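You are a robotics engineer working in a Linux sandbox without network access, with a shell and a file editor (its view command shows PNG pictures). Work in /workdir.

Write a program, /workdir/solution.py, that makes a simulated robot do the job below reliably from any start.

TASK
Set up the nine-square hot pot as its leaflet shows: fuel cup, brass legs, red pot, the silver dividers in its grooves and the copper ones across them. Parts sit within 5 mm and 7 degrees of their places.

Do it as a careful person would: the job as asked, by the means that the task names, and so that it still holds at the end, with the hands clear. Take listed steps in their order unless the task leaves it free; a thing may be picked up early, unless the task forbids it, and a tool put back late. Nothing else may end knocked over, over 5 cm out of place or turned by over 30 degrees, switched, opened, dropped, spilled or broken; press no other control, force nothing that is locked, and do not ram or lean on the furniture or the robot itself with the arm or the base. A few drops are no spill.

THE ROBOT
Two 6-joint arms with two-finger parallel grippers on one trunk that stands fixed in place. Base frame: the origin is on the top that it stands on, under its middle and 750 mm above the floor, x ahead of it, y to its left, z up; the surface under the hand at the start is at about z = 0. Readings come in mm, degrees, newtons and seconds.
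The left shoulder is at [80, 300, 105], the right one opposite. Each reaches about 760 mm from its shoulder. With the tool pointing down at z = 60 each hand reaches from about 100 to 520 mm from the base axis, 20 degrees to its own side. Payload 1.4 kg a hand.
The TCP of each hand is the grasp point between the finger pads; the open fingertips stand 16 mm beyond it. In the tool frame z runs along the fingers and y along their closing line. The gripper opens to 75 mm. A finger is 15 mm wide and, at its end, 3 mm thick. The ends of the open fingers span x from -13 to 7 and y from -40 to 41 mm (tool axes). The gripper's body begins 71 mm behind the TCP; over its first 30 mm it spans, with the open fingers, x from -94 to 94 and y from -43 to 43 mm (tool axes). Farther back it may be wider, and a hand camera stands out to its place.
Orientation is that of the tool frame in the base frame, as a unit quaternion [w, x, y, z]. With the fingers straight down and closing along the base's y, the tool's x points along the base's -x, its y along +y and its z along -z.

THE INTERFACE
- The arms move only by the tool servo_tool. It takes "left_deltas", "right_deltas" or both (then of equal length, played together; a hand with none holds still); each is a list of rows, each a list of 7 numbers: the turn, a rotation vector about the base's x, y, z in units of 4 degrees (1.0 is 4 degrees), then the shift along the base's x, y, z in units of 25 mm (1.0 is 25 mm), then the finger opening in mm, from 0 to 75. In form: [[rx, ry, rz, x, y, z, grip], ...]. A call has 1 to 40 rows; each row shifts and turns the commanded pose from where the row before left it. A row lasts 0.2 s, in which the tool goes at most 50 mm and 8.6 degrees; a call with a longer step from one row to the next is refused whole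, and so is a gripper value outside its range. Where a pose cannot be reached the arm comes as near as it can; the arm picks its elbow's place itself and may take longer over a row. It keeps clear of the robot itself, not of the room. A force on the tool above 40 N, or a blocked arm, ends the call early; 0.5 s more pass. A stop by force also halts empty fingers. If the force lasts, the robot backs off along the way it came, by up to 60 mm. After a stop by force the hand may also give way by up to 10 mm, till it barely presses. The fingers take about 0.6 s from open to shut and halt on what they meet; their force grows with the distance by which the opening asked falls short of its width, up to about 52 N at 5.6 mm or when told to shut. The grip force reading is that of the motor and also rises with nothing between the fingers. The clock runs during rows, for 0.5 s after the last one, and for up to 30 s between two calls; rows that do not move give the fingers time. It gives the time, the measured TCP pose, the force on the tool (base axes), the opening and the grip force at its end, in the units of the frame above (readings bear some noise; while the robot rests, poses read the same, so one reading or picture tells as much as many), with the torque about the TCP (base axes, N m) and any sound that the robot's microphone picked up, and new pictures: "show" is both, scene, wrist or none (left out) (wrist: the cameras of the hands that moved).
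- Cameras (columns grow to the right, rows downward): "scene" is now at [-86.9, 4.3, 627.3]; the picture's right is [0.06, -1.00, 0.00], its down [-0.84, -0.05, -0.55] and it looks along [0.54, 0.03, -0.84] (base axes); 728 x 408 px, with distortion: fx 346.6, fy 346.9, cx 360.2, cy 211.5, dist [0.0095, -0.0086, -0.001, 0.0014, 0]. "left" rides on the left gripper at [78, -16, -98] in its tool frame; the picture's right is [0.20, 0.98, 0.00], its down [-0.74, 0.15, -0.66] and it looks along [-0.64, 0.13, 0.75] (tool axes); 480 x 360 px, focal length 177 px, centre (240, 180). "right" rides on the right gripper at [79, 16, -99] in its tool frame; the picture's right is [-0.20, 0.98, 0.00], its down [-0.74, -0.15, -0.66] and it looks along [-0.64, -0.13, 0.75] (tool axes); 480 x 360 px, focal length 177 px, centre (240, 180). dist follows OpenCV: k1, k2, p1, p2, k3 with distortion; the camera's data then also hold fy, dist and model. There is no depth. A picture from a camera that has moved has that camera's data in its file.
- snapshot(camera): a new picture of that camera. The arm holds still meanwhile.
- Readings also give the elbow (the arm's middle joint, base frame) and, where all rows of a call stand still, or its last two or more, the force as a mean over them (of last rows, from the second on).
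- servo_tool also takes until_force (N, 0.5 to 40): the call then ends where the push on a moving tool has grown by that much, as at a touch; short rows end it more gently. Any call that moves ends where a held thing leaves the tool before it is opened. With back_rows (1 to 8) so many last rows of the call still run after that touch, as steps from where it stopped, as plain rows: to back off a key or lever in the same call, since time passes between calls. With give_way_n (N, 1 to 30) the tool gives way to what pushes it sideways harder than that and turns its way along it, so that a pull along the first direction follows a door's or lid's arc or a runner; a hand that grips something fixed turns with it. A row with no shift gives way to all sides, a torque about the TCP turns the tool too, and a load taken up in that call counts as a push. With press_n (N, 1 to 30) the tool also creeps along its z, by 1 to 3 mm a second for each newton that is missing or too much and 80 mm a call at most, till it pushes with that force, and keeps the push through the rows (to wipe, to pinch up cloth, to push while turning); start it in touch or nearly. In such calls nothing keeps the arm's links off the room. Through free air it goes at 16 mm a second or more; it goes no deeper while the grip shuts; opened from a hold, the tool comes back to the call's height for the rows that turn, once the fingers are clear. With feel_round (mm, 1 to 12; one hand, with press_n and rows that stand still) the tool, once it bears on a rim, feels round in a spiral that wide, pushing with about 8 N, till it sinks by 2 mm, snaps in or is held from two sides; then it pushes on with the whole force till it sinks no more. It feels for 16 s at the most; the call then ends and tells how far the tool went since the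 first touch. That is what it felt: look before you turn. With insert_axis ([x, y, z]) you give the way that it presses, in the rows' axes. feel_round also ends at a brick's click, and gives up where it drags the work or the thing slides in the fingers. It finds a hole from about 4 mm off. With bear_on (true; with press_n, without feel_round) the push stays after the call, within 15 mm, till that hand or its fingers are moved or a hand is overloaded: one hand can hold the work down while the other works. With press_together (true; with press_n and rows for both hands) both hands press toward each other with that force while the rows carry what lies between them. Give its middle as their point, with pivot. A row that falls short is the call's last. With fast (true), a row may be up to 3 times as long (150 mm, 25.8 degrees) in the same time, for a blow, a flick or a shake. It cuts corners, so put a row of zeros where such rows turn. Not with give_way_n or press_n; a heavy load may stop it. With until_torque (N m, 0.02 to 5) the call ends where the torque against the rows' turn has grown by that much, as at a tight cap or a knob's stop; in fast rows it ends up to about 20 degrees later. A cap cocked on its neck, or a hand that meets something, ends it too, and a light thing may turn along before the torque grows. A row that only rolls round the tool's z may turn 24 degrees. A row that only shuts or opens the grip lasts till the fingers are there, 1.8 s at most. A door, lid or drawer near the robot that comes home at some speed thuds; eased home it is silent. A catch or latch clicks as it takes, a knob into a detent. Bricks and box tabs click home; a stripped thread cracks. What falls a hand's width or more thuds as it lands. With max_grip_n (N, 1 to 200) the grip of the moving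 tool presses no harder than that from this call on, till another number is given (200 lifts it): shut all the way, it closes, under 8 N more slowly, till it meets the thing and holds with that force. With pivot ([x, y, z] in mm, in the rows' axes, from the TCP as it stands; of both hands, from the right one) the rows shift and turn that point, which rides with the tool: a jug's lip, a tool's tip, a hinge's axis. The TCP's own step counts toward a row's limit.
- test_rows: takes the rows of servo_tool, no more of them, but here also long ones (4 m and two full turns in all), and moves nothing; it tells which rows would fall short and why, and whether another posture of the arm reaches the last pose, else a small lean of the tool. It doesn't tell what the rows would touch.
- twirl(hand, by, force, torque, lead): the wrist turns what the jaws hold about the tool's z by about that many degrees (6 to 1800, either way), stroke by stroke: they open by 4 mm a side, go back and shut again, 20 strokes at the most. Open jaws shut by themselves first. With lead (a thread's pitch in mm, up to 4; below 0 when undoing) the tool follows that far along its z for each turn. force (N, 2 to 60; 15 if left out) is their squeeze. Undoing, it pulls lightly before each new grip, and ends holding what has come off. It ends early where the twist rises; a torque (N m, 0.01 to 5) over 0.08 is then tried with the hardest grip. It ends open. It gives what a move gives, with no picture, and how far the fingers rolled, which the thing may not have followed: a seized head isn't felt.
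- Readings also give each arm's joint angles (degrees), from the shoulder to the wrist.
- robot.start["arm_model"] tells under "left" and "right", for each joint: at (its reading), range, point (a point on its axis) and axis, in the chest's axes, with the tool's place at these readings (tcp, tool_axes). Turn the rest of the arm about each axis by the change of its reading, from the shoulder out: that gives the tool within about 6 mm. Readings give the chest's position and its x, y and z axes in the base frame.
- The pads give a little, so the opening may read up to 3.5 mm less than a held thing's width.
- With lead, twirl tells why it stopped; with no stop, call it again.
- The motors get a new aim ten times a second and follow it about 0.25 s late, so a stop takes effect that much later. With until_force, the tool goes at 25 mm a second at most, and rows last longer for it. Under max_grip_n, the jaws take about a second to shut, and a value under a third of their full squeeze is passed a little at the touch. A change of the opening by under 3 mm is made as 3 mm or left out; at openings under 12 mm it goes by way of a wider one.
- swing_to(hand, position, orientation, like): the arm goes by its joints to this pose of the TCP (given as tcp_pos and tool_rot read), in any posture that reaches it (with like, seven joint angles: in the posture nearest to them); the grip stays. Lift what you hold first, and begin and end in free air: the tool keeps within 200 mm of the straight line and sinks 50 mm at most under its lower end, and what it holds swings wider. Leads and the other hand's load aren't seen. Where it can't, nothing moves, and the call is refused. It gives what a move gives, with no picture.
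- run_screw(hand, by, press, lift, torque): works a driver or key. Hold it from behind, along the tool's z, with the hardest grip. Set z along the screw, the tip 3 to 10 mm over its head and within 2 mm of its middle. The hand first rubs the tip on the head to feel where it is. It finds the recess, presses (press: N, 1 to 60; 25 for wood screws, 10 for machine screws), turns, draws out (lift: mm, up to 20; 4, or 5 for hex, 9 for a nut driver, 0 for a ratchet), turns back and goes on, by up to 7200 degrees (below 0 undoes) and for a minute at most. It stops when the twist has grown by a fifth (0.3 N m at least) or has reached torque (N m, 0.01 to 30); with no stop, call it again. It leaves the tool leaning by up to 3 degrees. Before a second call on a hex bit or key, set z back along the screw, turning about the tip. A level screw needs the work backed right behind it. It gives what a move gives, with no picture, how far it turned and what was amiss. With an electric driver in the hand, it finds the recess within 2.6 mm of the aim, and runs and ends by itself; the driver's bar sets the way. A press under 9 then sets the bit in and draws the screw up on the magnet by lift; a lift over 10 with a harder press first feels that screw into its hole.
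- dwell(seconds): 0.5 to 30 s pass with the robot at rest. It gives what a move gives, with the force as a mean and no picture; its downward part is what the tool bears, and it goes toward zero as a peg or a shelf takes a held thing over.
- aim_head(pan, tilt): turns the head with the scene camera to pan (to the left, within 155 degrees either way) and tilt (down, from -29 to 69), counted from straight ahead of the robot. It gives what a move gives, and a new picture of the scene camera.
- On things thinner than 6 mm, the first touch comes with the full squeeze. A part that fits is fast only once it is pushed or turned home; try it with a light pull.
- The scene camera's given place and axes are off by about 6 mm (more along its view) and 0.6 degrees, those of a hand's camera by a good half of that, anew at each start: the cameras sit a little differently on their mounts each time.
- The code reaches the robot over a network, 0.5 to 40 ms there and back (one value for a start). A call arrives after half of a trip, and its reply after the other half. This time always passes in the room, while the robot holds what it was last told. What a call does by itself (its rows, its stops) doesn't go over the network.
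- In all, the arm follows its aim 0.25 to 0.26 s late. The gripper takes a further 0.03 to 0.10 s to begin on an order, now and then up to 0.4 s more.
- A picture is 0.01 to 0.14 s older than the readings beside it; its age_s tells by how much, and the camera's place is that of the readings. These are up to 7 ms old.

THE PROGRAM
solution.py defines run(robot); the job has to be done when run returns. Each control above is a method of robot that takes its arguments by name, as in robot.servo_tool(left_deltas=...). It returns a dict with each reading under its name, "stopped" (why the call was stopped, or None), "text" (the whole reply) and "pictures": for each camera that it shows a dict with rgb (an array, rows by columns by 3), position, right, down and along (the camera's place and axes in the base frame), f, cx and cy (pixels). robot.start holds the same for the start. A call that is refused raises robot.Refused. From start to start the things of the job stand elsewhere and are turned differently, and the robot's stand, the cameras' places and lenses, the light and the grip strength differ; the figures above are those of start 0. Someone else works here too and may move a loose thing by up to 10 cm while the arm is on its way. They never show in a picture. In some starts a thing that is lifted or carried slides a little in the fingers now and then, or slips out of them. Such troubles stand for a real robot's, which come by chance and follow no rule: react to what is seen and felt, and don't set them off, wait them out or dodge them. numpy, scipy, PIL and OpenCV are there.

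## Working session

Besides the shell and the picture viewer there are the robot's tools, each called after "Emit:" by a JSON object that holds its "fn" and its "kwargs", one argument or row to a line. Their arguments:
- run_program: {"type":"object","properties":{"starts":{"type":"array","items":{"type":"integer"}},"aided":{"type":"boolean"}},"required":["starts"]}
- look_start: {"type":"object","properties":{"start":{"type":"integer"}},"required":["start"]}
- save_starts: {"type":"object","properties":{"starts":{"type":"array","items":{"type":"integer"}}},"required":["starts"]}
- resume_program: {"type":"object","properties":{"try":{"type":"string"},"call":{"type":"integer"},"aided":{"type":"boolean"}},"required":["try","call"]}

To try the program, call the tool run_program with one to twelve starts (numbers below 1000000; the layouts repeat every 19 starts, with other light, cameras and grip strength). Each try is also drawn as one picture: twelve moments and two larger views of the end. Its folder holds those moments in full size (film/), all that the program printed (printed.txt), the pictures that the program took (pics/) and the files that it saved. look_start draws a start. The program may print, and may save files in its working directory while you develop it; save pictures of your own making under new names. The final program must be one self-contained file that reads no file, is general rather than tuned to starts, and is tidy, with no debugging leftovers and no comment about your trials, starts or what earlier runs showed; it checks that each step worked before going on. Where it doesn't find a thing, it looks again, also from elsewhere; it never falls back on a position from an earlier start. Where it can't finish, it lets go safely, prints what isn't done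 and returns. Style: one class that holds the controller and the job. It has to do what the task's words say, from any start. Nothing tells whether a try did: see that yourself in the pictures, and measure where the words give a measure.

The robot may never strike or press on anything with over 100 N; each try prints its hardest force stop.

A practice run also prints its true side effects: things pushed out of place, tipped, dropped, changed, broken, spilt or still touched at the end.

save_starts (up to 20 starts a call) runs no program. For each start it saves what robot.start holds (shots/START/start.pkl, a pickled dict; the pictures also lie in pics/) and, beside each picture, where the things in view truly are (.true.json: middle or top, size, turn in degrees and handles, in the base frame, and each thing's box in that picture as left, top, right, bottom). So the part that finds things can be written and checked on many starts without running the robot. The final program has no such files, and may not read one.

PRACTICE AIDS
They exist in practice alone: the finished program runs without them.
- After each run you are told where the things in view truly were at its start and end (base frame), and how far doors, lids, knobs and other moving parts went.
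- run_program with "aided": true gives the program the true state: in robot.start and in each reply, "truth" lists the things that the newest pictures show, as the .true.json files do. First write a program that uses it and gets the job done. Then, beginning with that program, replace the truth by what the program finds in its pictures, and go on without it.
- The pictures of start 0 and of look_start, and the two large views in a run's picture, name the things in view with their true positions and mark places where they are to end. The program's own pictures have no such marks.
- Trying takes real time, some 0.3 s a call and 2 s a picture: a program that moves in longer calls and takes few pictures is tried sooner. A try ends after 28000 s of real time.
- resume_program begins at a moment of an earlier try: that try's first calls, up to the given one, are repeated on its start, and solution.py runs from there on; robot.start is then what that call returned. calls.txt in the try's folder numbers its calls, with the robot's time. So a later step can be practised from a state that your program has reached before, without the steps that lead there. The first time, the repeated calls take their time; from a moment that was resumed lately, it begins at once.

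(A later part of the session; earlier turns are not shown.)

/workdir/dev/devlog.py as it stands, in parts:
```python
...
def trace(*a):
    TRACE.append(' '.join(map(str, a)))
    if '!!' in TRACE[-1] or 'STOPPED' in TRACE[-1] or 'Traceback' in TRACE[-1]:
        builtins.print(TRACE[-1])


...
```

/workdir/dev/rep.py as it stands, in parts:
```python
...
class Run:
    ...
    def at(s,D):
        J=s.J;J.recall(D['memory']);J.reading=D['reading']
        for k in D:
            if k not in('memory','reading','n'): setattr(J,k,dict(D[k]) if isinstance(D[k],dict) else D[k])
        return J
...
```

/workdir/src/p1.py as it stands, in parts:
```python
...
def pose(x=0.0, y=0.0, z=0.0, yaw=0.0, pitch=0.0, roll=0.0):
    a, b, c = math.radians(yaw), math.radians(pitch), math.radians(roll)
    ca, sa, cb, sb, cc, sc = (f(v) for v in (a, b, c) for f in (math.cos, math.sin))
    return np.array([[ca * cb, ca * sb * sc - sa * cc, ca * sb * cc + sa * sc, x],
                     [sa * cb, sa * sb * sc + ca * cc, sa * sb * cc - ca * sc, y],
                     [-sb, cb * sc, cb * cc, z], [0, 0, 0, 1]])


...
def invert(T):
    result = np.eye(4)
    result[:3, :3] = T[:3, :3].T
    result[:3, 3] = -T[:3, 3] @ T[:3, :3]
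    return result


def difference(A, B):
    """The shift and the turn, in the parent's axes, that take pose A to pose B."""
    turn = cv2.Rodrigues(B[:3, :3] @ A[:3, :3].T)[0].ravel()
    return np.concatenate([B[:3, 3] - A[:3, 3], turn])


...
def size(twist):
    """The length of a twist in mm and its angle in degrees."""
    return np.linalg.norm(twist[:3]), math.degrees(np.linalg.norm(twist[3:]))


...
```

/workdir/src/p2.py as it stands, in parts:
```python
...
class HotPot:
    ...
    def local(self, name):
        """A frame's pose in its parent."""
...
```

```bash
cd /workdir/dev; cat > slips.py <<'EOF'
import sys,glob,pickle,numpy as np
np.set_printoptions(precision=0,suppress=True)
for d in sorted(glob.glob('/workdir/runs/*')):
    try: L=pickle.load(open(d+'/log.pkl','rb'))
    except Exception as e: continue
    if 'DROP' in open(d+'/trace.txt').read(): continue
    C=L['calls']
    for i,c in enumerate(C):
        s=c[3].get('stopped') or ''
        if 'left the tool' in s:
            h='left' if '(left' in s else 'right'
            j=max(k for k in range(i) if 'max_grip_n' in C[k][2])
            print(d[-12:],c[0],s[:22],'of',len(c[2][h+'_deltas']),'grip at',C[j][0],np.array(C[j][3][h+'_tcp_pos']),C[j][3][h+'_gripper_width'],'now',np.array(c[3][h+'_tcp_pos']),'dt',round(c[3]['t']-C[j][3]['t'],1))
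EOF
python slips.py; cat > slides.py <<'EOF'
import sys,glob,collections; sys.path.insert(0,'/workdir/dev')
from rep import *
for d in sorted(glob.glob('/workdir/runs/01[023]*')):
    R=Run(d);out=[]
    for f in R.fits:
        n=f['name'];h=f['camera']
        if h!='scene' and f['before']['held'][h]==n and f['r']['share']>.7:
            J=R.at(f['before']);A=J.local(n);J=R.at(f['after']);e=difference(pose(),invert(A)@J.local(n)); G=invert(A)
            t=difference(G,invert(J.local(n)));s=size(t)
            if s[0]>5.5 or s[1]>4: out.append(f"{f['pic']} {n} {s[0]:.0f}mm {s[1]:.0f}d")
    if out: print(d[-11:],'; '.join(dict.fromkeys(out))[:300])
EOF
python slides.py
```

```text
010_start11 256 silver 1 9mm 1d; 258 silver 1 11mm 1d
010_start15 130 leg 3 12mm 3d; 137 leg 3 6mm 3d
/010_start4 168 leg 4 7mm 1d; 339 copper 1 20mm 3d
/010_start6 104 leg 3 6mm 0d
012_start20 275 silver 1 8mm 1d; 373 copper 1 1mm 4d
012_start21 77 leg 2 6mm 2d; 77 leg 2 7mm 2d
012_start22 48 cup 8mm 3d
012_start24 77 leg 1 9mm 1d; 169 leg 4 19mm 1d
012_start26 105 leg 3 10mm 0d; 224 silver 1 13mm 1d; 360 copper 2 7mm 3d
012_start28 164 leg 3 13mm 2d; 287 silver 1 1mm 6d
013_start23 336 copper 1 6mm 1d; 385 copper 2 7mm 2d; 385 copper 2 8mm 2d
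013_start31 221 pot 9mm 2d
013_start34 43 cup 6mm 1d; 97 leg 2 10mm 2dTraceback (most recent call last):
  File "/workdir/dev/slips.py", line 6, in <module>
    if 'DROP' in open(d+'/trace.txt').read(): continue
                 ~~~~^^^^^^^^^^^^^^^^
FileNotFoundError: [Errno 2] No such file or directory: '/workdir/runs/003_start0/trace.txt'
```

```bash
cd /workdir; wc -l src/*.py; cat src/p1.py
```

```text
  657 src/p1.py
  336 src/p2.py
  829 src/p3.py
 1822 total
"""Sets up the nine-square hot pot: fuel cup, brass legs, red pot, silver and copper dividers.

The arms' readings are too rough for the fits of this job, so every thing, camera and arm is a
frame in one Kalman filter, which is fed by fitting edge models of the things to the pictures.
Each part is planned, picked, measured in the hand, lined up over its seat, lowered by feel and
checked. Lengths are in mm and angles in degrees; a twist is a shift and a rotation vector (rad).
"""
import functools
import itertools
import math
from types import SimpleNamespace as Record

import cv2
import numpy as np
from scipy.ndimage import gaussian_filter1d
from scipy.spatial import ConvexHull
from scipy.spatial.distance import cdist
from scipy.spatial.transform import Rotation


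# ---------------------------------------------------------------------------------- rigid motion

def pose(x=0.0, y=0.0, z=0.0, yaw=0.0, pitch=0.0, roll=0.0):
    a, b, c = math.radians(yaw), math.radians(pitch), math.radians(roll)
    ca, sa, cb, sb, cc, sc = (f(v) for v in (a, b, c) for f in (math.cos, math.sin))
    return np.array([[ca * cb, ca * sb * sc - sa * cc, ca * sb * cc + sa * sc, x],
                     [sa * cb, sa * sb * sc + ca * cc, sa * sb * cc - ca * sc, y],
                     [-sb, cb * sc, cb * cc, z], [0, 0, 0, 1]])


def from_axes(position, axes):
    T = pose(*position)
    u, _, v = np.linalg.svd(np.transpose(axes))
    T[:3, :3] = u @ v
    return T


def from_twist(twist):
    T = np.eye(4)
    T[:3, :3] = cv2.Rodrigues(np.array(twist[3:], float))[0]
    T[:3, 3] = twist[:3]
    return T


def invert(T):
    result = np.eye(4)
    result[:3, :3] = T[:3, :3].T
    result[:3, 3] = -T[:3, 3] @ T[:3, :3]
    return result


def difference(A, B):
    """The shift and the turn, in the parent's axes, that take pose A to pose B."""
    turn = cv2.Rodrigues(B[:3, :3] @ A[:3, :3].T)[0].ravel()
    return np.concatenate([B[:3, 3] - A[:3, 3], turn])


def displaced(T, twist):
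    """The pose shifted, and turned about its own origin, in the parent's axes."""
    result = from_twist(twist)
    result[:3, :3] = result[:3, :3] @ T[:3, :3]
    result[:3, 3] += T[:3, 3]
    return result


def size(twist):
    """The length of a twist in mm and its angle in degrees."""
    return np.linalg.norm(twist[:3]), math.degrees(np.linalg.norm(twist[3:]))


def adjoint(T):
    result = np.zeros((6, 6))
    result[:3, :3] = result[3:, 3:] = T[:3, :3]
    result[:3, 3:] = np.cross(T[:3, 3], T[:3, :3].T).T
    return result


def apply(T, points):
    return points @ T[:3, :3].T + T[:3, 3]


def apply_each(poses, points):
    return points @ poses[:, :3, :3].transpose(0, 2, 1) + poses[:, None, :3, 3]


def jostled(poses, centre, shifts, turns):
    """Many poses, each shifted, and turned about a point that rides with it."""
    result = poses.copy()
    result[:, :3, :3] = Rotation.from_rotvec(turns).as_matrix() @ poses[:, :3, :3]
    result[:, :3, 3] += shifts + (poses - result)[:, :3, :3] @ centre
    return result


def raised(T, height):
    return pose(z=height) @ T


def backed(T, distance):
    """A tool's pose, drawn back along its fingers."""
    return T @ pose(z=-distance)


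def spread(x, y, z, roll, pitch, yaw):
    """Standard deviations of a frame's twist, from mm and degrees."""
    return np.array([x, y, z, *np.radians([roll, pitch, yaw])])


# ------------------------------------------------------------------------------------- the robot

SIDE = {'left': 1, 'right': -1}
OTHER = {'left': 'right', 'right': 'left'}
LOW = np.array([-148, -88, 26, -88, 2, -118.0])
HIGH = np.array([173, 118, 175, 88, 178, 118.0])
PARKED = np.array([-40, 0, 92, 78, 90, 0.0])
UPPER_ARM, FOREARM, FOREARM_BEND = 264.0, math.hypot(245, 60), math.degrees(math.atan2(60, 245))
DOWN = pose(pitch=180)
WRIST_TO_TOOL = DOWN @ pose(44, 0, 166.3)
FINGER_BALLS, GRIPPER_BALLS = 28, 42
MAST = np.array([[0, 0, 15, 60]] + [[-0.15 * z, 0, z, 32] for z in range(60, 600, 35)])


def links(hand, q):
    """Shoulder, elbow and wrist points, and the tool's pose, at the joint angles q."""
    s = SIDE[hand]
    shoulder = pose(60, 300 * s, 105, yaw=-s * q[0]) @ pose(20, pitch=q[1])
    elbow = shoulder @ pose(z=UPPER_ARM, pitch=q[2] - 90)
    wrist = elbow @ pose(245, 0, 60, pitch=q[3] - 90)
    tool = wrist @ pose(z=-74, roll=s * (q[4] - 90)) @ pose(yaw=s * q[5]) @ WRIST_TO_TOOL
    return shoulder[:3, 3], elbow[:3, 3], wrist[:3, 3], tool


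def forward(hand, q):
    return links(hand, q)[3]


def joints(hand, T):
    """The joint angles for a tool pose; out of reach, the arm is stretched towards it."""
    s = SIDE[hand]
    W = pose(-60, -300 * s, -105) @ T @ invert(WRIST_TO_TOOL)
    azimuth = math.degrees(math.atan2(W[1, 3], W[0, 3]))
    W = pose(yaw=-azimuth) @ W
    pitch = math.atan2(W[0, 2], W[2, 2])
    lean = -math.asin(max(-1.0, min(1.0, W[1, 2])))
    roll = math.atan2(W[1, 0], W[1, 1])
    u, v = W[0, 3] - 20 + 74 * math.sin(pitch), W[2, 3] + 74 * math.cos(pitch)
    cosine = (u * u + v * v - UPPER_ARM ** 2 - FOREARM ** 2) / (2 * UPPER_ARM * FOREARM)
    bend = math.acos(max(-1.0, min(1.0, cosine)))
    sag = math.atan2(FOREARM * math.sin(bend), UPPER_ARM + FOREARM * math.cos(bend))
    q1, q2 = math.degrees(math.atan2(u, v) - sag), math.degrees(bend) + FOREARM_BEND
    return np.array([-s * azimuth, q1, q2, math.degrees(pitch) + 180 - q1 - q2,
                     90 + s * math.degrees(lean), s * math.degrees(roll)])


def room(q):
    """Degrees left to the nearest joint limit."""
    return min((q - LOW).min(), (HIGH - q).min())


def camera_mount(hand):
    s = SIDE[hand]
    return from_axes([79, -16.4 * s, -99.55],
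                     [[.2028 * s, .9792, 0], [-.7382, .1528 * s, -.657], [-.6433, .1333 * s, .7538]])


def hand_balls(hand, opening):
    """Balls (x, y, z, radius) in the tool frame that cover fingers, body and camera."""
    finger = [(4, 12, 3), (-4, 12, 3), (3, 3, 4), (-11, 2, 4), (2, -9, 5), (-21, -9, 5),
              (-1, -22, 8), (-32, -21, 6), (-3, -38, 11), (-44, -35, 7), (-6, -56, 14),
              (-34, -54, 14), (-60, -51, 9), (-78, -65, 13)]
    balls = [(x, s * (opening / 2 + r), z, r) for x, z, r in finger for s in (1, -1)]
    balls += [(x, y, -92, 25) for x in (-76, -44, -12) for y in (-26, 0, 26)]
    balls += [(-84, y, -84, 18) for y in (-36, 36)]
    balls += [(x, -14 * SIDE[hand], z, r) for x, z, r in ((22, -108, 18), (52, -112, 18), (87, -108, 27))]
    balls += [(-44, 0, -128, 40), (-44, 0, -166, 42)]
    return np.array(balls, float)


# ---------------------------------------------------------------------------------------- shapes

def circle(radius, z, sides):
    angle = np.linspace(0, 2 * np.pi, sides + 1)
    radius *= 1 + (np.pi / sides) ** 2 / 3
    return np.c_[radius * np.cos(angle), radius * np.sin(angle), np.full(sides + 1, z)]


def rectangle(x0, x1, y0, y1, z):
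    return np.array([[x0, y0, z], [x1, y0, z], [x1, y1, z], [x0, y1, z], [x0, y0, z]], float)


def lattice(xs, ys):
    return np.array([(x, y, 0) for x in xs for y in ys], float)


def sectors(loops):
    """The convex pieces of a ring whose cross-section runs through the given loops."""
    return [np.concatenate([loop[i:i + 2] for loop in loops]) for i in range(len(loops[0]) - 1)]


def pieces(lines, length=9.0):
    """Polylines cut into short straight pieces, as an array of end-point pairs."""
    result = []
    for line in lines:
        for a, b in zip(np.array(line, float), np.array(line[1:], float)):
            stops = np.linspace(a, b, max(1, round(np.linalg.norm(b - a) / length)) + 1)
            result += zip(stops, stops[1:])
    return np.array(result).reshape(-1, 2, 3)


def thinned(items, count):
    return items[::math.ceil(len(items) / count)]


def wrapping(points, count=90):
    """Spots strewn evenly over the convex hull of some points, and its normals there."""
    hull = ConvexHull(points)
    a, b, c = points[hull.simplices.T]
    areas = np.cumsum(np.linalg.norm(np.cross(b - a, c - a), axis=1))
    face = np.searchsorted(areas, (np.arange(count) + 0.5) / count * areas[-1])
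    u, v = (np.arange(count)[:, None] * step % 1 for step in (0.7549, 0.5698))
    u, v = np.where(u + v > 1, [1 - u, 1 - v], [u, v])
    return a[face] + u * (b - a)[face] + v * (c - a)[face], hull.equations[face, :3]


def shape(lines, solids, **skin):
    """A model: edge pieces and coloured points to be seen, and convex solids that hide and obstruct."""
    hulls = [ConvexHull(points).equations for points in solids]
    hulls = [hull[np.unique(hull.round(2), axis=0, return_index=True)[1]] for hull in hulls]
    faces = max(map(len, hulls))
    corners = np.concatenate(solids)
    centre = (corners.min(0) + corners.max(0)) / 2
    return Record(edges=pieces(lines), skin=skin, solids=solids, centre=centre,
                  planes=np.array([np.resize(hull, (faces, 4)) for hull in hulls]),
                  radius=np.linalg.norm(corners - centre, axis=1).max())


def flat_shape(outline, polygons, thickness, colour):
    def faces(points):
        return [np.array([(x, s * thickness / 2, z) for x, z in points]) for s in (1, -1)]

    front, back = faces(outline + outline[:1])
    inside = [spot for spot in itertools.product(range(-84, 85, 12), range(4, 92, 11))
              if cv2.pointPolygonTest(np.array(outline, 'f4'), spot, True) > 2.5]
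    return shape([front, back, *zip(front[1:], back[1:])], [np.concatenate(faces(p)) for p in polygons],
                 **({colour: np.concatenate(faces(inside))} if colour else {}))


def plate_shape():
    disc = [circle(103, z, 64) for z in (12, 0)]
    ring = [(34.4, 12), (34.4, 21), (31.4, 21), (28.9, 18), (28.9, 12)]
    lines = disc + [circle(r, z, 24) for r, z in ring]
    solids = [np.r_[circle(103, 0, 16), circle(103, 12, 16)] * [.99, .99, 1]]
    solids += sectors([circle(r, z, 12) for r, z in ring])
    socket = [(51, 96.2, 9, 12), (51, 96.2, 9, 27), (54.2, 93.2, 5.8, 27), (56.1, 91.1, 3.8, 24),
              (56.1, 91.1, 3.8, 12)]
    for yaw in (45, 135, 225, 315):
        loops = [apply(pose(yaw=yaw), rectangle(a, b, -w, w, z)) for a, b, w, z in socket]
        lines += loops[:4] + list(zip(loops[0][1:], loops[1][1:]))
        solids += sectors(loops)
    return shape(lines, solids, dark=np.r_[circle(45, 12, 12), circle(98, 12, 20)])


def cup_shape():
    wall = [(28, 0), (28, 38), (25.8, 38), (25.8, 34.8)]
    solids = sectors([circle(r, z, 12) for r, z in wall[:3] + [(25.8, 0)]])
    solids.append(np.r_[circle(25.8, 0, 12), circle(25.8, 34.8, 12)])
    return shape([circle(r, z, 24) for r, z in wall], solids, blue=np.r_[circle(9, 35, 6), circle(20, 35, 12)])


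def pot_shape():
    wall = [(100.6, 5), (100.6, 64), (96.4, 64), (94.5, 6)]
    lines = [circle(r, z, 64) for r, z in wall]
    solids = sectors([circle(r, z, 32) for r, z in wall[:3] + [(96.4, 5)]])
    solids.append(np.r_[circle(96, 0, 16), circle(96, 6, 16)])
    for end in (1, -1):
        handle = np.array([[97, 26.3, 58], [131.2, 20.5, 58], [131.2, -20.5, 58], [97, -26.3, 58]])
        handle = np.r_[handle, handle - [0, 0, 9]] * [end, 1, 1]
        lines += [handle[:4], handle[4:]]
        solids.append(handle)
        for side, (out, lip, inner) in itertools.product((1, -1), ((26.6, 28.7, 30.9), (39, 36.9, 34.7))):
            front = np.array([[79.5, out, 6], [79.5, out, 48], [79.5, lip, 48], [79.5, inner, 44.8],
                              [79.5, inner, 6]])
            back = np.c_[np.sqrt(96.4 ** 2 - front[:, 1] ** 2), front[:, 1:]]
            front, back = front * [end, side, 1], back * [end, side, 1]
            lines += [front[:2], front[3:], back[:2]] + [[front[i], back[i]] for i in (0, 1, 3)]
            solids.append(np.r_[front, back])
    return shape(lines, solids, red=np.r_[circle(101, 20, 24), circle(101, 42, 24)],
                 dark=lattice((-125, -110, 110, 125), (-15, 0, 15)) + [0, 0, 58])


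def leg_shape():
    o = [(-17, 0), (17, 0), (17, 19), (39, 64), (39, 92), (35, 92), (28.3, 82), (28.3, 76), (-31.5, 76),
         (-17, 18)]
    polygons = [o[:3] + o[9:], o[2:4] + [(39, 76)] + o[8:], [(39, 75), *o[4:7], (28.3, 75)]]
    return flat_shape(o, polygons, 7, 'brass')


def divider_shape(slots_up):
    o = [(-88, 0), (88, 0), (88, 47.5), (85.5, 52)]
    for x in (GRID, -GRID):
        o += [(x + 5, 52), (x + 2.1, 46.5), (x + 2.1, 26), (x - 2.1, 26), (x - 2.1, 46.5), (x - 5, 52)]
    o += [(-85.5, 52), (-88, 47.5)]
    polygons = [o[:2] + [(88, 26), (-88, 26)]]
    polygons += [teeth + [(teeth[0][0], 25), (teeth[-1][0], 25)] for teeth in (o[2:6], o[8:12], o[14:])]
    outline, *polygons = [[(x, z if slots_up else 52 - z) for x, z in p] for p in [o] + polygons]
    return flat_shape(outline, polygons, 3, None if slots_up else 'red')


def rack_shape():
    lines = [rectangle(-95, 95, -114.5, 114.5, z) for z in (0, 8)]
    solids = [np.concatenate(lines)]
    slots = [(-94, 2.1), (-59, 2.1), (-24, 2.1), (11, 2.1), (51.5, 4), (94.5, 4)]
    sides = [-112] + [y + s * w for y, w in slots for s in (-1, 1)] + [112]
    for a, b in zip(sides[::2], sides[1::2]):
        top = rectangle(-93, 93, a + 1.9 * (a > -112), b - 1.9 * (b < 112), 22)
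        waist = rectangle(-93, 93, a, b, 19)
        lines += [top] + [edge for edge in (waist[:2], waist[2:4]) if abs(edge[0, 1]) < 112]
        solids.append(np.r_[top, waist, rectangle(-93, 93, a, b, 8)])
    tops = lattice(range(-88, 89, 22), (-107, -85, -68, -50, -33, -15, 2, 20, 40, 62, 84, 107))
    return shape(lines, solids, blue=tops + [0, 0, 22])


def gripper_shape(hand, opening):
    """The fingers' edges as the hand's own camera sees them, and what hides its view."""
    tip_in, tip_out, knee = (7.16, -.6, 12.09), (7.05, 2.85, 13.23), (7.52, 7.31, -13.48)
    bulge, root, heel = (6.79, 23.81, -50.96), (7.22, 3.63, -57.01), (-4.96, -.47, 11.57)
    ends = {-SIDE[hand]: [(7.14, 25.84, -62.86), (8.47, 4.43, -63.52)], SIDE[hand]: [(6.39, 23.87, -71.49)]}
    wedge = [tip_in, tip_out, knee, bulge, heel, (-5, 3, 12), (7, 0, -72), (7, 27, -72), (-88, 0, -72),
             (-88, 27, -72)]
    lines, solids = [], [np.r_[rectangle(-88, 9, -50, 50, -105), rectangle(-88, 9, -50, 50, -63)]]
    for s, end in ends.items():
        inner = [root, tip_in] + [heel, (-49.7, 2.17, -37.4)] * (opening > 30)
        outer, inner, solid = [(np.array(points) + [0, opening / 2, 0]) * [1, s, 1]
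                               for points in ([tip_out, knee, bulge] + end, inner, wedge)]
        lines += [outer, inner]
        solids.append(solid)
    return shape(lines, solids)


# ---------------------------------------------------------------------------------- the hot pot

def from_above(x, y, z, yaw, tilt):
    """A tool pose on a part, fingers down; with a tilt above zero the camera dips."""
    return pose(x, y, z, yaw=yaw, pitch=-tilt) @ pose(-4) @ DOWN


def grasp(T, width, opening, slide, cost=0.0, tilt=None, press=0):
< truncated lines 352-370 >
...ts):
    """Grasps across the width of a flat part that lies on its side."""
    depths = [(20 - thickness / 2, 5, 4), (12 - thickness / 2, 0, 3)]
    return [grasp(pose(x, 0, z, roll=side) @ from_above(0, 0, height, yaw + flip, tilt), width, width + 18,
                  (3, .6, 2, 2, 4, 1.5), cost + extra + (tilt / 15) ** 2, press=press)
            for x, z, cost in spots for side in (90, -90) for flip in (0, 180)
            for height, press, extra in depths for tilt in (-25, -12, 0, 12, 25)]


def part(model, grasps, heavy=False, **facts):
    """A kind of part, with those of the grasps in which it stays clear of the gripper's body."""
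    body = hand_balls('left', 0)[FINGER_BALLS:]
    points = model.edges[:, 0]
    return Record(shape=model, wrapping=wrapping(points), heavy=heavy, **facts, grasps=[
        g for g in grasps if (cdist(points, apply(g.pose, body[:, :3])) - body[:, 3]).min() > 4])


GRID = 32.9
DIVIDER_GRASPS = (
    face_grasps(3, 16, [(x, 36, abs(x) / 25) for x in (0, 10, -10, 24, -24, 40, -40, 54, -54, 78, -78)],
                [(x, z, 3) for x, z in ((74, 26), (-74, 26), (40, 16), (-40, 16))])
    + edge_grasps(3, 52, 0, [(0, 26, 0), (56, 26, 2), (-56, 26, 2)]))
DIVIDER = dict(base='pot', squeeze=200, sunk=14, hover=65, turns=(0, 180), play=spread(1, .4, .3, .7, .3, .3))
KINDS = {
    'cup': part(
        cup_shape(),
        [grasp(from_above(0, 0, z, yaw, tilt), 56, 75, (2, .5, 3, 1, 3, .5), cost, tilt if z == 30 else None)
         for z, cost, tilts in ((30, 0, range(5, 60, 10)), (19, 2, range(60, 331, 30)), (10, 2, (150, 180, 210)))
         for yaw in range(0, 360, 20) for tilt in tilts],
        base='plate', seats=[pose(z=12)], turns=range(0, 360, 10), squeeze=25, sunk=0, hover=18, entry=9,
        play=spread(.6, .6, .2, .2, .2, .1)),
    'leg': part(
        leg_shape(),
        face_grasps(7, 26, [(0, 58, 0), (0, 46, 1)], [(x, z, 2) for x, z in ((0, 12), (26, 64), (-16, 64))])
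        + edge_grasps(7, 34, 90, [(0, 9, 0)]),
        base='plate', seats=[pose(yaw=yaw) @ pose(73.5, 0, 12) for yaw in (45, 135, 225, 315)], turns=(0,),
        squeeze=200, sunk=14, hover=24, entry=15, play=spread(.4, .3, .2, 1.2, .7, .5)),
    'pot': part(
        pot_shape(),
        [grasp(pose(yaw=around) @ from_above(0, 98.5, 45, yaw, tilt), 4.2, 28, (4, .7, 3, 1.5, 3, 3), 0, tilt)
         for around in range(0, 360, 10) if abs((around + 90) % 180 - 90) <= 50
         for yaw in (0, 180) for tilt in range(0, 41, 10)],
        base='plate', seats=[pose(z=88)], turns=(0, 90, 180, 270), squeeze=200, sunk=0, hover=26, entry=16,
        heavy=True, play=spread(.7, .7, .3, .2, .2, 1)),
    'silver': part(divider_shape(True), DIVIDER_GRASPS, seats=[pose(0, y, 6) for y in (GRID, -GRID)],
                   entry=42, **DIVIDER),
    'copper': part(divider_shape(False), DIVIDER_GRASPS, seats=[pose(x, 0, 6, yaw=90) for x in (GRID, -GRID)],
                   entry=58, **DIVIDER),
}
SHAPES = {'plate': plate_shape(), 'rack': rack_shape(), **{k: spec.shape for k, spec in KINDS.items()}}
RACKED = {'silver 1': (0, -94), 'silver 2': (0, -59), 'copper 1': (0, -24), 'copper 2': (0, 11),
          'leg 1': (-50, 51.5), 'leg 2': (42, 51.5), 'leg 3': (-50, 94.5), 'leg 4': (42, 94.5)}

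# For the things on the table: a circle of edge (radius, height), a disc of colour (colour, radius,
# height), and the turn after which the thing looks the same again.
LOOKS = {'plate': Record(rim=(103, 12), disc=('dark', 95, 12), period=90),
         'pot': Record(rim=(98.5, 64), disc=None, period=180),
         'cup': Record(rim=(26, 37), disc=('blue', 22, 35), period=1),
         'rack': Record(rim=None, disc=('blue', 105, 25), period=360)}

# The mean and the spread of the tints of the metals, and of what they may lie on.
TINTS = {'leg': ((.27, .72, -.4), (.08, .22, .5)), 'copper': ((.45, .33, -.6), (.13, .18, .5)),
         'silver': ((0, .04, -.3), (.07, .1, .4)), 'rack': ((-.19, -.22, -.2), (.08, .07, .5)),
         'plate': ((.01, .03, -.9), (.05, .06, .3)), 'table': ((.15, .28, .15), (.05, .06, .35)),
         'enamel': ((.05, .17, 0), (.04, .05, .4)), 'paint': ((.75, .33, -.1), (.2, .08, .3))}


def changed(record, **fields):
    return Record(**{**vars(record), **fields})


def kind_of(name):
    return name.split()[0]


def gaps_between(hand, grasps, others):
    """The gaps between a hand in each of some grasps and the other hand in each of some others."""
    def balls(side, g):
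        local = hand_balls(side, g.opening)
        return np.c_[apply(g.pose, local[:, :3]), local[:, 3]]

    theirs = np.concatenate([balls(OTHER[hand], g) for g in others])
    gaps = [(cdist(own[:, :3], theirs[:, :3]) - own[:, 3:]).min(0) - theirs[:, 3]
            for own in (balls(hand, g) for g in grasps)]
    return np.reshape(gaps, (len(grasps), len(others), -1)).min(2)


def tightness(gap, least, ample):
    """The cost of having less than ample room."""
    return np.where(gap > least, 5 * np.square(np.maximum(ample - gap, 0) / (ample - least)), np.inf)


def cheapest(options, extra):
    """The option with the least cost, once its extra cost is added; None if all are endless."""
    best = None
    for option in sorted(options, key=lambda option: option.cost):
        if option.cost >= (best.cost if best else np.inf):
            break
        option.cost += extra(option)
        if option.cost < (best.cost if best else np.inf):
            best = option
    return best


# -------------------------------------------------------------------------------------- pictures

def project(view, points):
    """Pixels of points that are given in the camera's frame."""
    depth = np.maximum(points[..., 2], 1)
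    x, y = points[..., 0] / depth, points[..., 1] / depth
    k1, k2, p1, p2 = view.distortion
    r = np.minimum(x * x + y * y, 3)
    k = 1 + k1 * r + k2 * r * r
    bent = np.stack([x * k + 2 * p1 * x * y + p2 * (r + 2 * x * x),
                     y * k + 2 * p2 * x * y + p1 * (r + 2 * y * y)], -1)
    return bent * view.focal + view.centre


def hidden(points, eye, model, margin):
    """Which points the model's solids, grown by the margin, hide from the eye (all in its frame)."""
    rays = eye - points
    along = np.clip(((model.centre - points) * rays).sum(1) / (rays * rays).sum(1), 0, 1)
    result = np.linalg.norm(points + along[:, None] * rays - model.centre, axis=1) < model.radius + 3
    normals, offsets = model.planes[..., :3], model.planes[..., 3] - margin
    a = np.tensordot(points[result], normals, (1, 2)) + offsets
    b = normals @ eye + offsets
    cut = a / np.where(np.abs(a - b) < 1e-9, 1e-9, a - b)
    enter = np.where(a > 0, np.where(b > 0, 2, cut), 0).max(2)
    leave = np.where((b > 0) & (a <= 0), cut, 1).min(2)
    result[result] = (enter < leave).any(1)
    return result


def scan(view, T, edges, reach, power=1):
    """Samples the picture across edge pieces of a thing at pose T in the camera's frame.

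    Gives the offsets sampled (px), each piece's contrast at them, its weight, and how far it
    moves across itself for a twist of the thing. A power above 1 undoes the picture's gamma,
    which would move blurred edges towards their dark side.
    """
    ends = project(view, apply(T, edges))
    along = ends[:, 1] - ends[:, 0]
    length = np.linalg.norm(along, axis=1) + 1e-9
    normal = along[:, ::-1] * [-1, 1] / length[:, None]
    offsets = np.arange(-reach - 1, reach + 1.01, 0.5)
    grid = (ends.mean(1)[:, None, None] + along[:, None, None] * np.linspace(-.4, .4, 7)[:, None, None]
            + normal[:, None, None] * offsets[:, None])
    samples = cv2.remap(view.image, grid.astype('f4').reshape(len(edges), -1, 2), None, cv2.INTER_CUBIC,
                        borderMode=cv2.BORDER_REPLICATE).reshape(len(edges), 7, -1, 3).mean(1)
    level = samples.mean(1, keepdims=True)
    samples = (samples / level) ** power * level / power
    contrast = np.linalg.norm(samples[:, 2:] - samples[:, :-2], axis=2)
    middle = edges.mean(1)
    seen = apply(T, middle)
    moved = project(view, seen[:, None] + 0.01 * T[:3, :3].T) - project(view, seen)[:, None]
    slope = (moved * normal[:, None]).sum(2) / 0.01
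    return offsets[1:-1], contrast, np.minimum(length / 8, 1), np.c_[slope, np.cross(middle, slope)]


def nearest_edges(offsets, contrast, floor, width):
    """For each piece, the offset of the likeliest peak of contrast and how far to trust it."""
    a, b, c = contrast[:, :-2], contrast[:, 1:-1], contrast[:, 2:]
    peak = (b > a) & (b >= c) & (b > floor)
    place = np.where(peak, offsets[1:-1] + 0.25 * (a - c) / np.minimum(a - 2 * b + c, -1e-6), 0)
    trust = peak * b / (b + 2 * floor) * np.exp(-0.5 * (place / width) ** 2)
    best = np.arange(len(trust)), trust.argmax(1)
    return place[best], trust[best]


def edge_maps(view, thin=False):
    """For eight directions, how clearly an edge of that direction runs near (or through) each pixel."""
    image = cv2.GaussianBlur(view.image, (0, 0), 0.8)
    gx, gy = (cv2.Sobel(image, cv2.CV_32F, *order) / 8 for order in ((1, 0), (0, 1)))
    strength = np.sqrt((gx * gx + gy * gy).sum(2))
    across = np.arctan2(2 * (gx * gy).sum(2), (gx * gx - gy * gy).sum(2)) / 2
    maps = np.array([strength / (strength + view.floor) * np.sin(across - k * np.pi / 8) ** 8
                     for k in range(8)], 'f4')
    if thin:
        y, x = np.indices(strength.shape, 'f4')
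        for s in (1, -1):
            maps *= strength >= cv2.remap(strength, x + s * np.cos(across), y + s * np.sin(across), cv2.INTER_LINEAR)
        return maps * (strength > 0.3 * view.floor)
    maps = blurred(maps, 1.2)
    return maps - maps.mean(0)


def blurred(maps, width):
    return np.array([cv2.GaussianBlur(single, (0, 0), width) for single in maps])


def tints(rgb):
    """For each pixel, the logarithms of red over green, of green over blue, and of its brightness."""
    r, g, b = cv2.GaussianBlur(rgb.astype('f4') + 6, (0, 0), 0.8).transpose(2, 0, 1)
    return np.log([r / g, g / b, np.maximum(r, b) / np.median(r)])


def colour_maps(rgb):
    """How much each pixel looks blue, brass, red (or copper) and dark."""
    redder, greener, brighter = tints(rgb)
    maps = {'blue': (-redder - greener - 0.05) / 0.3, 'red': (redder - 0.35) / 0.2,
            'brass': (greener - np.abs(redder - 0.2) - 0.4) / 0.25, 'dark': (0.85 - np.exp(brighter)) / 0.3}
    return {colour: np.clip(values, 0, 1) for colour, values in maps.items()}


def metal_map(rgb, kind):
    """How much each pixel's colour speaks for or against the metal of a part, from -1 to 1."""
    values = np.moveaxis(tints(rgb), 0, -1)
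    chance = {name: np.exp(-0.5 * np.square((values - mean) / sigma).sum(2)) / np.prod(sigma) + 0.3
              for name, (mean, sigma) in TINTS.items()}
    return np.clip(0.4 * np.log(chance.pop(kind) / np.max(list(chance.values()), 0)), -1, 1)


def sample(image, pixels, *index):
    """The image's values at the pixels, and zero outside of it."""
    x, y = np.rint(pixels[..., 0]).astype(int), np.rint(pixels[..., 1]).astype(int)
    inside = (x >= 0) & (y >= 0) & (x < image.shape[-1]) & (y < image.shape[-2])
    return image[(*index, y * inside, x * inside)] * inside


def directions(ends):
    """Which of the eight directions each edge piece has, given the pixels of its ends."""
    along = ends[..., 1, :] - ends[..., 0, :]
    return np.rint(np.arctan2(along[..., 1], along[..., 0]) * 8 / np.pi).astype(int) % 8


def edge_strength(maps, ends):
    return sample(maps, ends.mean(-2), directions(ends))


def edge_score(view, maps, camera, edges, places):
    """How well edge pieces match the picture when shifted to each of the places."""
    return edge_strength(maps, project(view, apply(invert(camera), edges + places[:, None, None]))).mean(1)


def colour_score(view, camera, skin, places):
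    """How well coloured points match the picture when shifted to each of the places."""
    back = invert(camera)
    scores = [sample(view.colours[colour], project(view, apply(back, points + places[:, None]))).mean(1)
              for colour, points in skin.items() if len(points)]
    return np.mean(scores, 0) if scores else np.zeros(len(places))


def cells(points):
    """The pixels of points on a map of the table that has 2 mm to a pixel."""
    return (points[..., :2] + [100, 700]) / 2


def skyline(heights, eye):
    """For each cell of a map of heights, the height above which a point there is seen from the eye."""
    (x, y), result = cells(eye), np.zeros_like(heights)
    for t in np.arange(0.01, 0.6, 0.004):
        nearer = cv2.warpAffine(heights, np.array([[1 - t, 0, t * x], [0, 1 - t, t * y]]), heights.shape[::-1],
                                flags=cv2.WARP_INVERSE_MAP | cv2.INTER_NEAREST)
        result = np.maximum(result, (nearer - t * eye[2]) / (1 - t))
    return result


@functools.cache
def aspects(kind):
    """Some edge pieces of a part, directions all around it, and which piece shows from which direction."""
    model, count = SHAPES[kind], np.arange(300)
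    edges, height = thinned(model.edges, 170), (count + 0.5) / 150 - 1
    around = np.c_[np.cos(2.4 * count), np.sin(2.4 * count)] * np.sqrt(1 - height ** 2)[:, None]
    sides = np.c_[around, height]
    return edges, sides, ~np.array([hidden(edges.mean(1), model.centre + 300 * side, model, -0.3) for side in sides])


def resemblance(clues, kind, poses, blur):
    """How well a part, at each of many poses, fills the telling pixels of pictures and fits their edges."""
    (edges, sides, shows), (spots, normals) = aspects(kind), KINDS[kind].wrapping
    some = slice(None, None, 3 if blur > 2 else 1)
    spots, normals = apply_each(poses, spots), normals @ poses[:, :3, :3].transpose(0, 2, 1)
    ends = apply_each(poses, edges[some].reshape(-1, 3)).reshape(len(poses), -1, 2, 3)
    score = 0
    for clue in clues:
        spot_shows, edge_shows = (points[..., 2] > sample(clue.skyline, cells(points)) - 2
                                  for points in (spots, ends.mean(2)))
        rays = clue.camera[:3, 3] - spots
        edge_shows &= shows[:, some][((rays.mean(1)[:, None] @ poses[:, :3, :3])[:, 0] @ sides.T).argmax(1)]
        facing = np.maximum((rays * normals).sum(2), 0) / np.linalg.norm(rays, axis=2)
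        filled = sample(clue.telling, project(clue.view, apply(invert(clue.camera), spots))) * facing
        seen = apply(invert(clue.camera), ends)
        pixels = project(clue.view, seen)
        length = np.linalg.norm(pixels[:, :, 0] - pixels[:, :, 1], axis=2) * seen[:, :, 0, 2] / clue.view.focal[0]
        outlined = edge_strength(clue.edges[blur], pixels) * np.clip(length / 9, 0, 1.5)
        distinct = np.minimum(0.25 + 5 * facing.mean(1), 1)
        score += P['fill'] * (filled * spot_shows).mean(1) + P['edge'] * (outlined * edge_shows).mean(1) * distinct
    return score / math.sqrt(len(clues))


P = dict(fill=2, edge=4, tau=.15, local=1, neg=.1, pos=.4, known=.3, still=.3, far=.004, topple=.02, sunk=.02)
```

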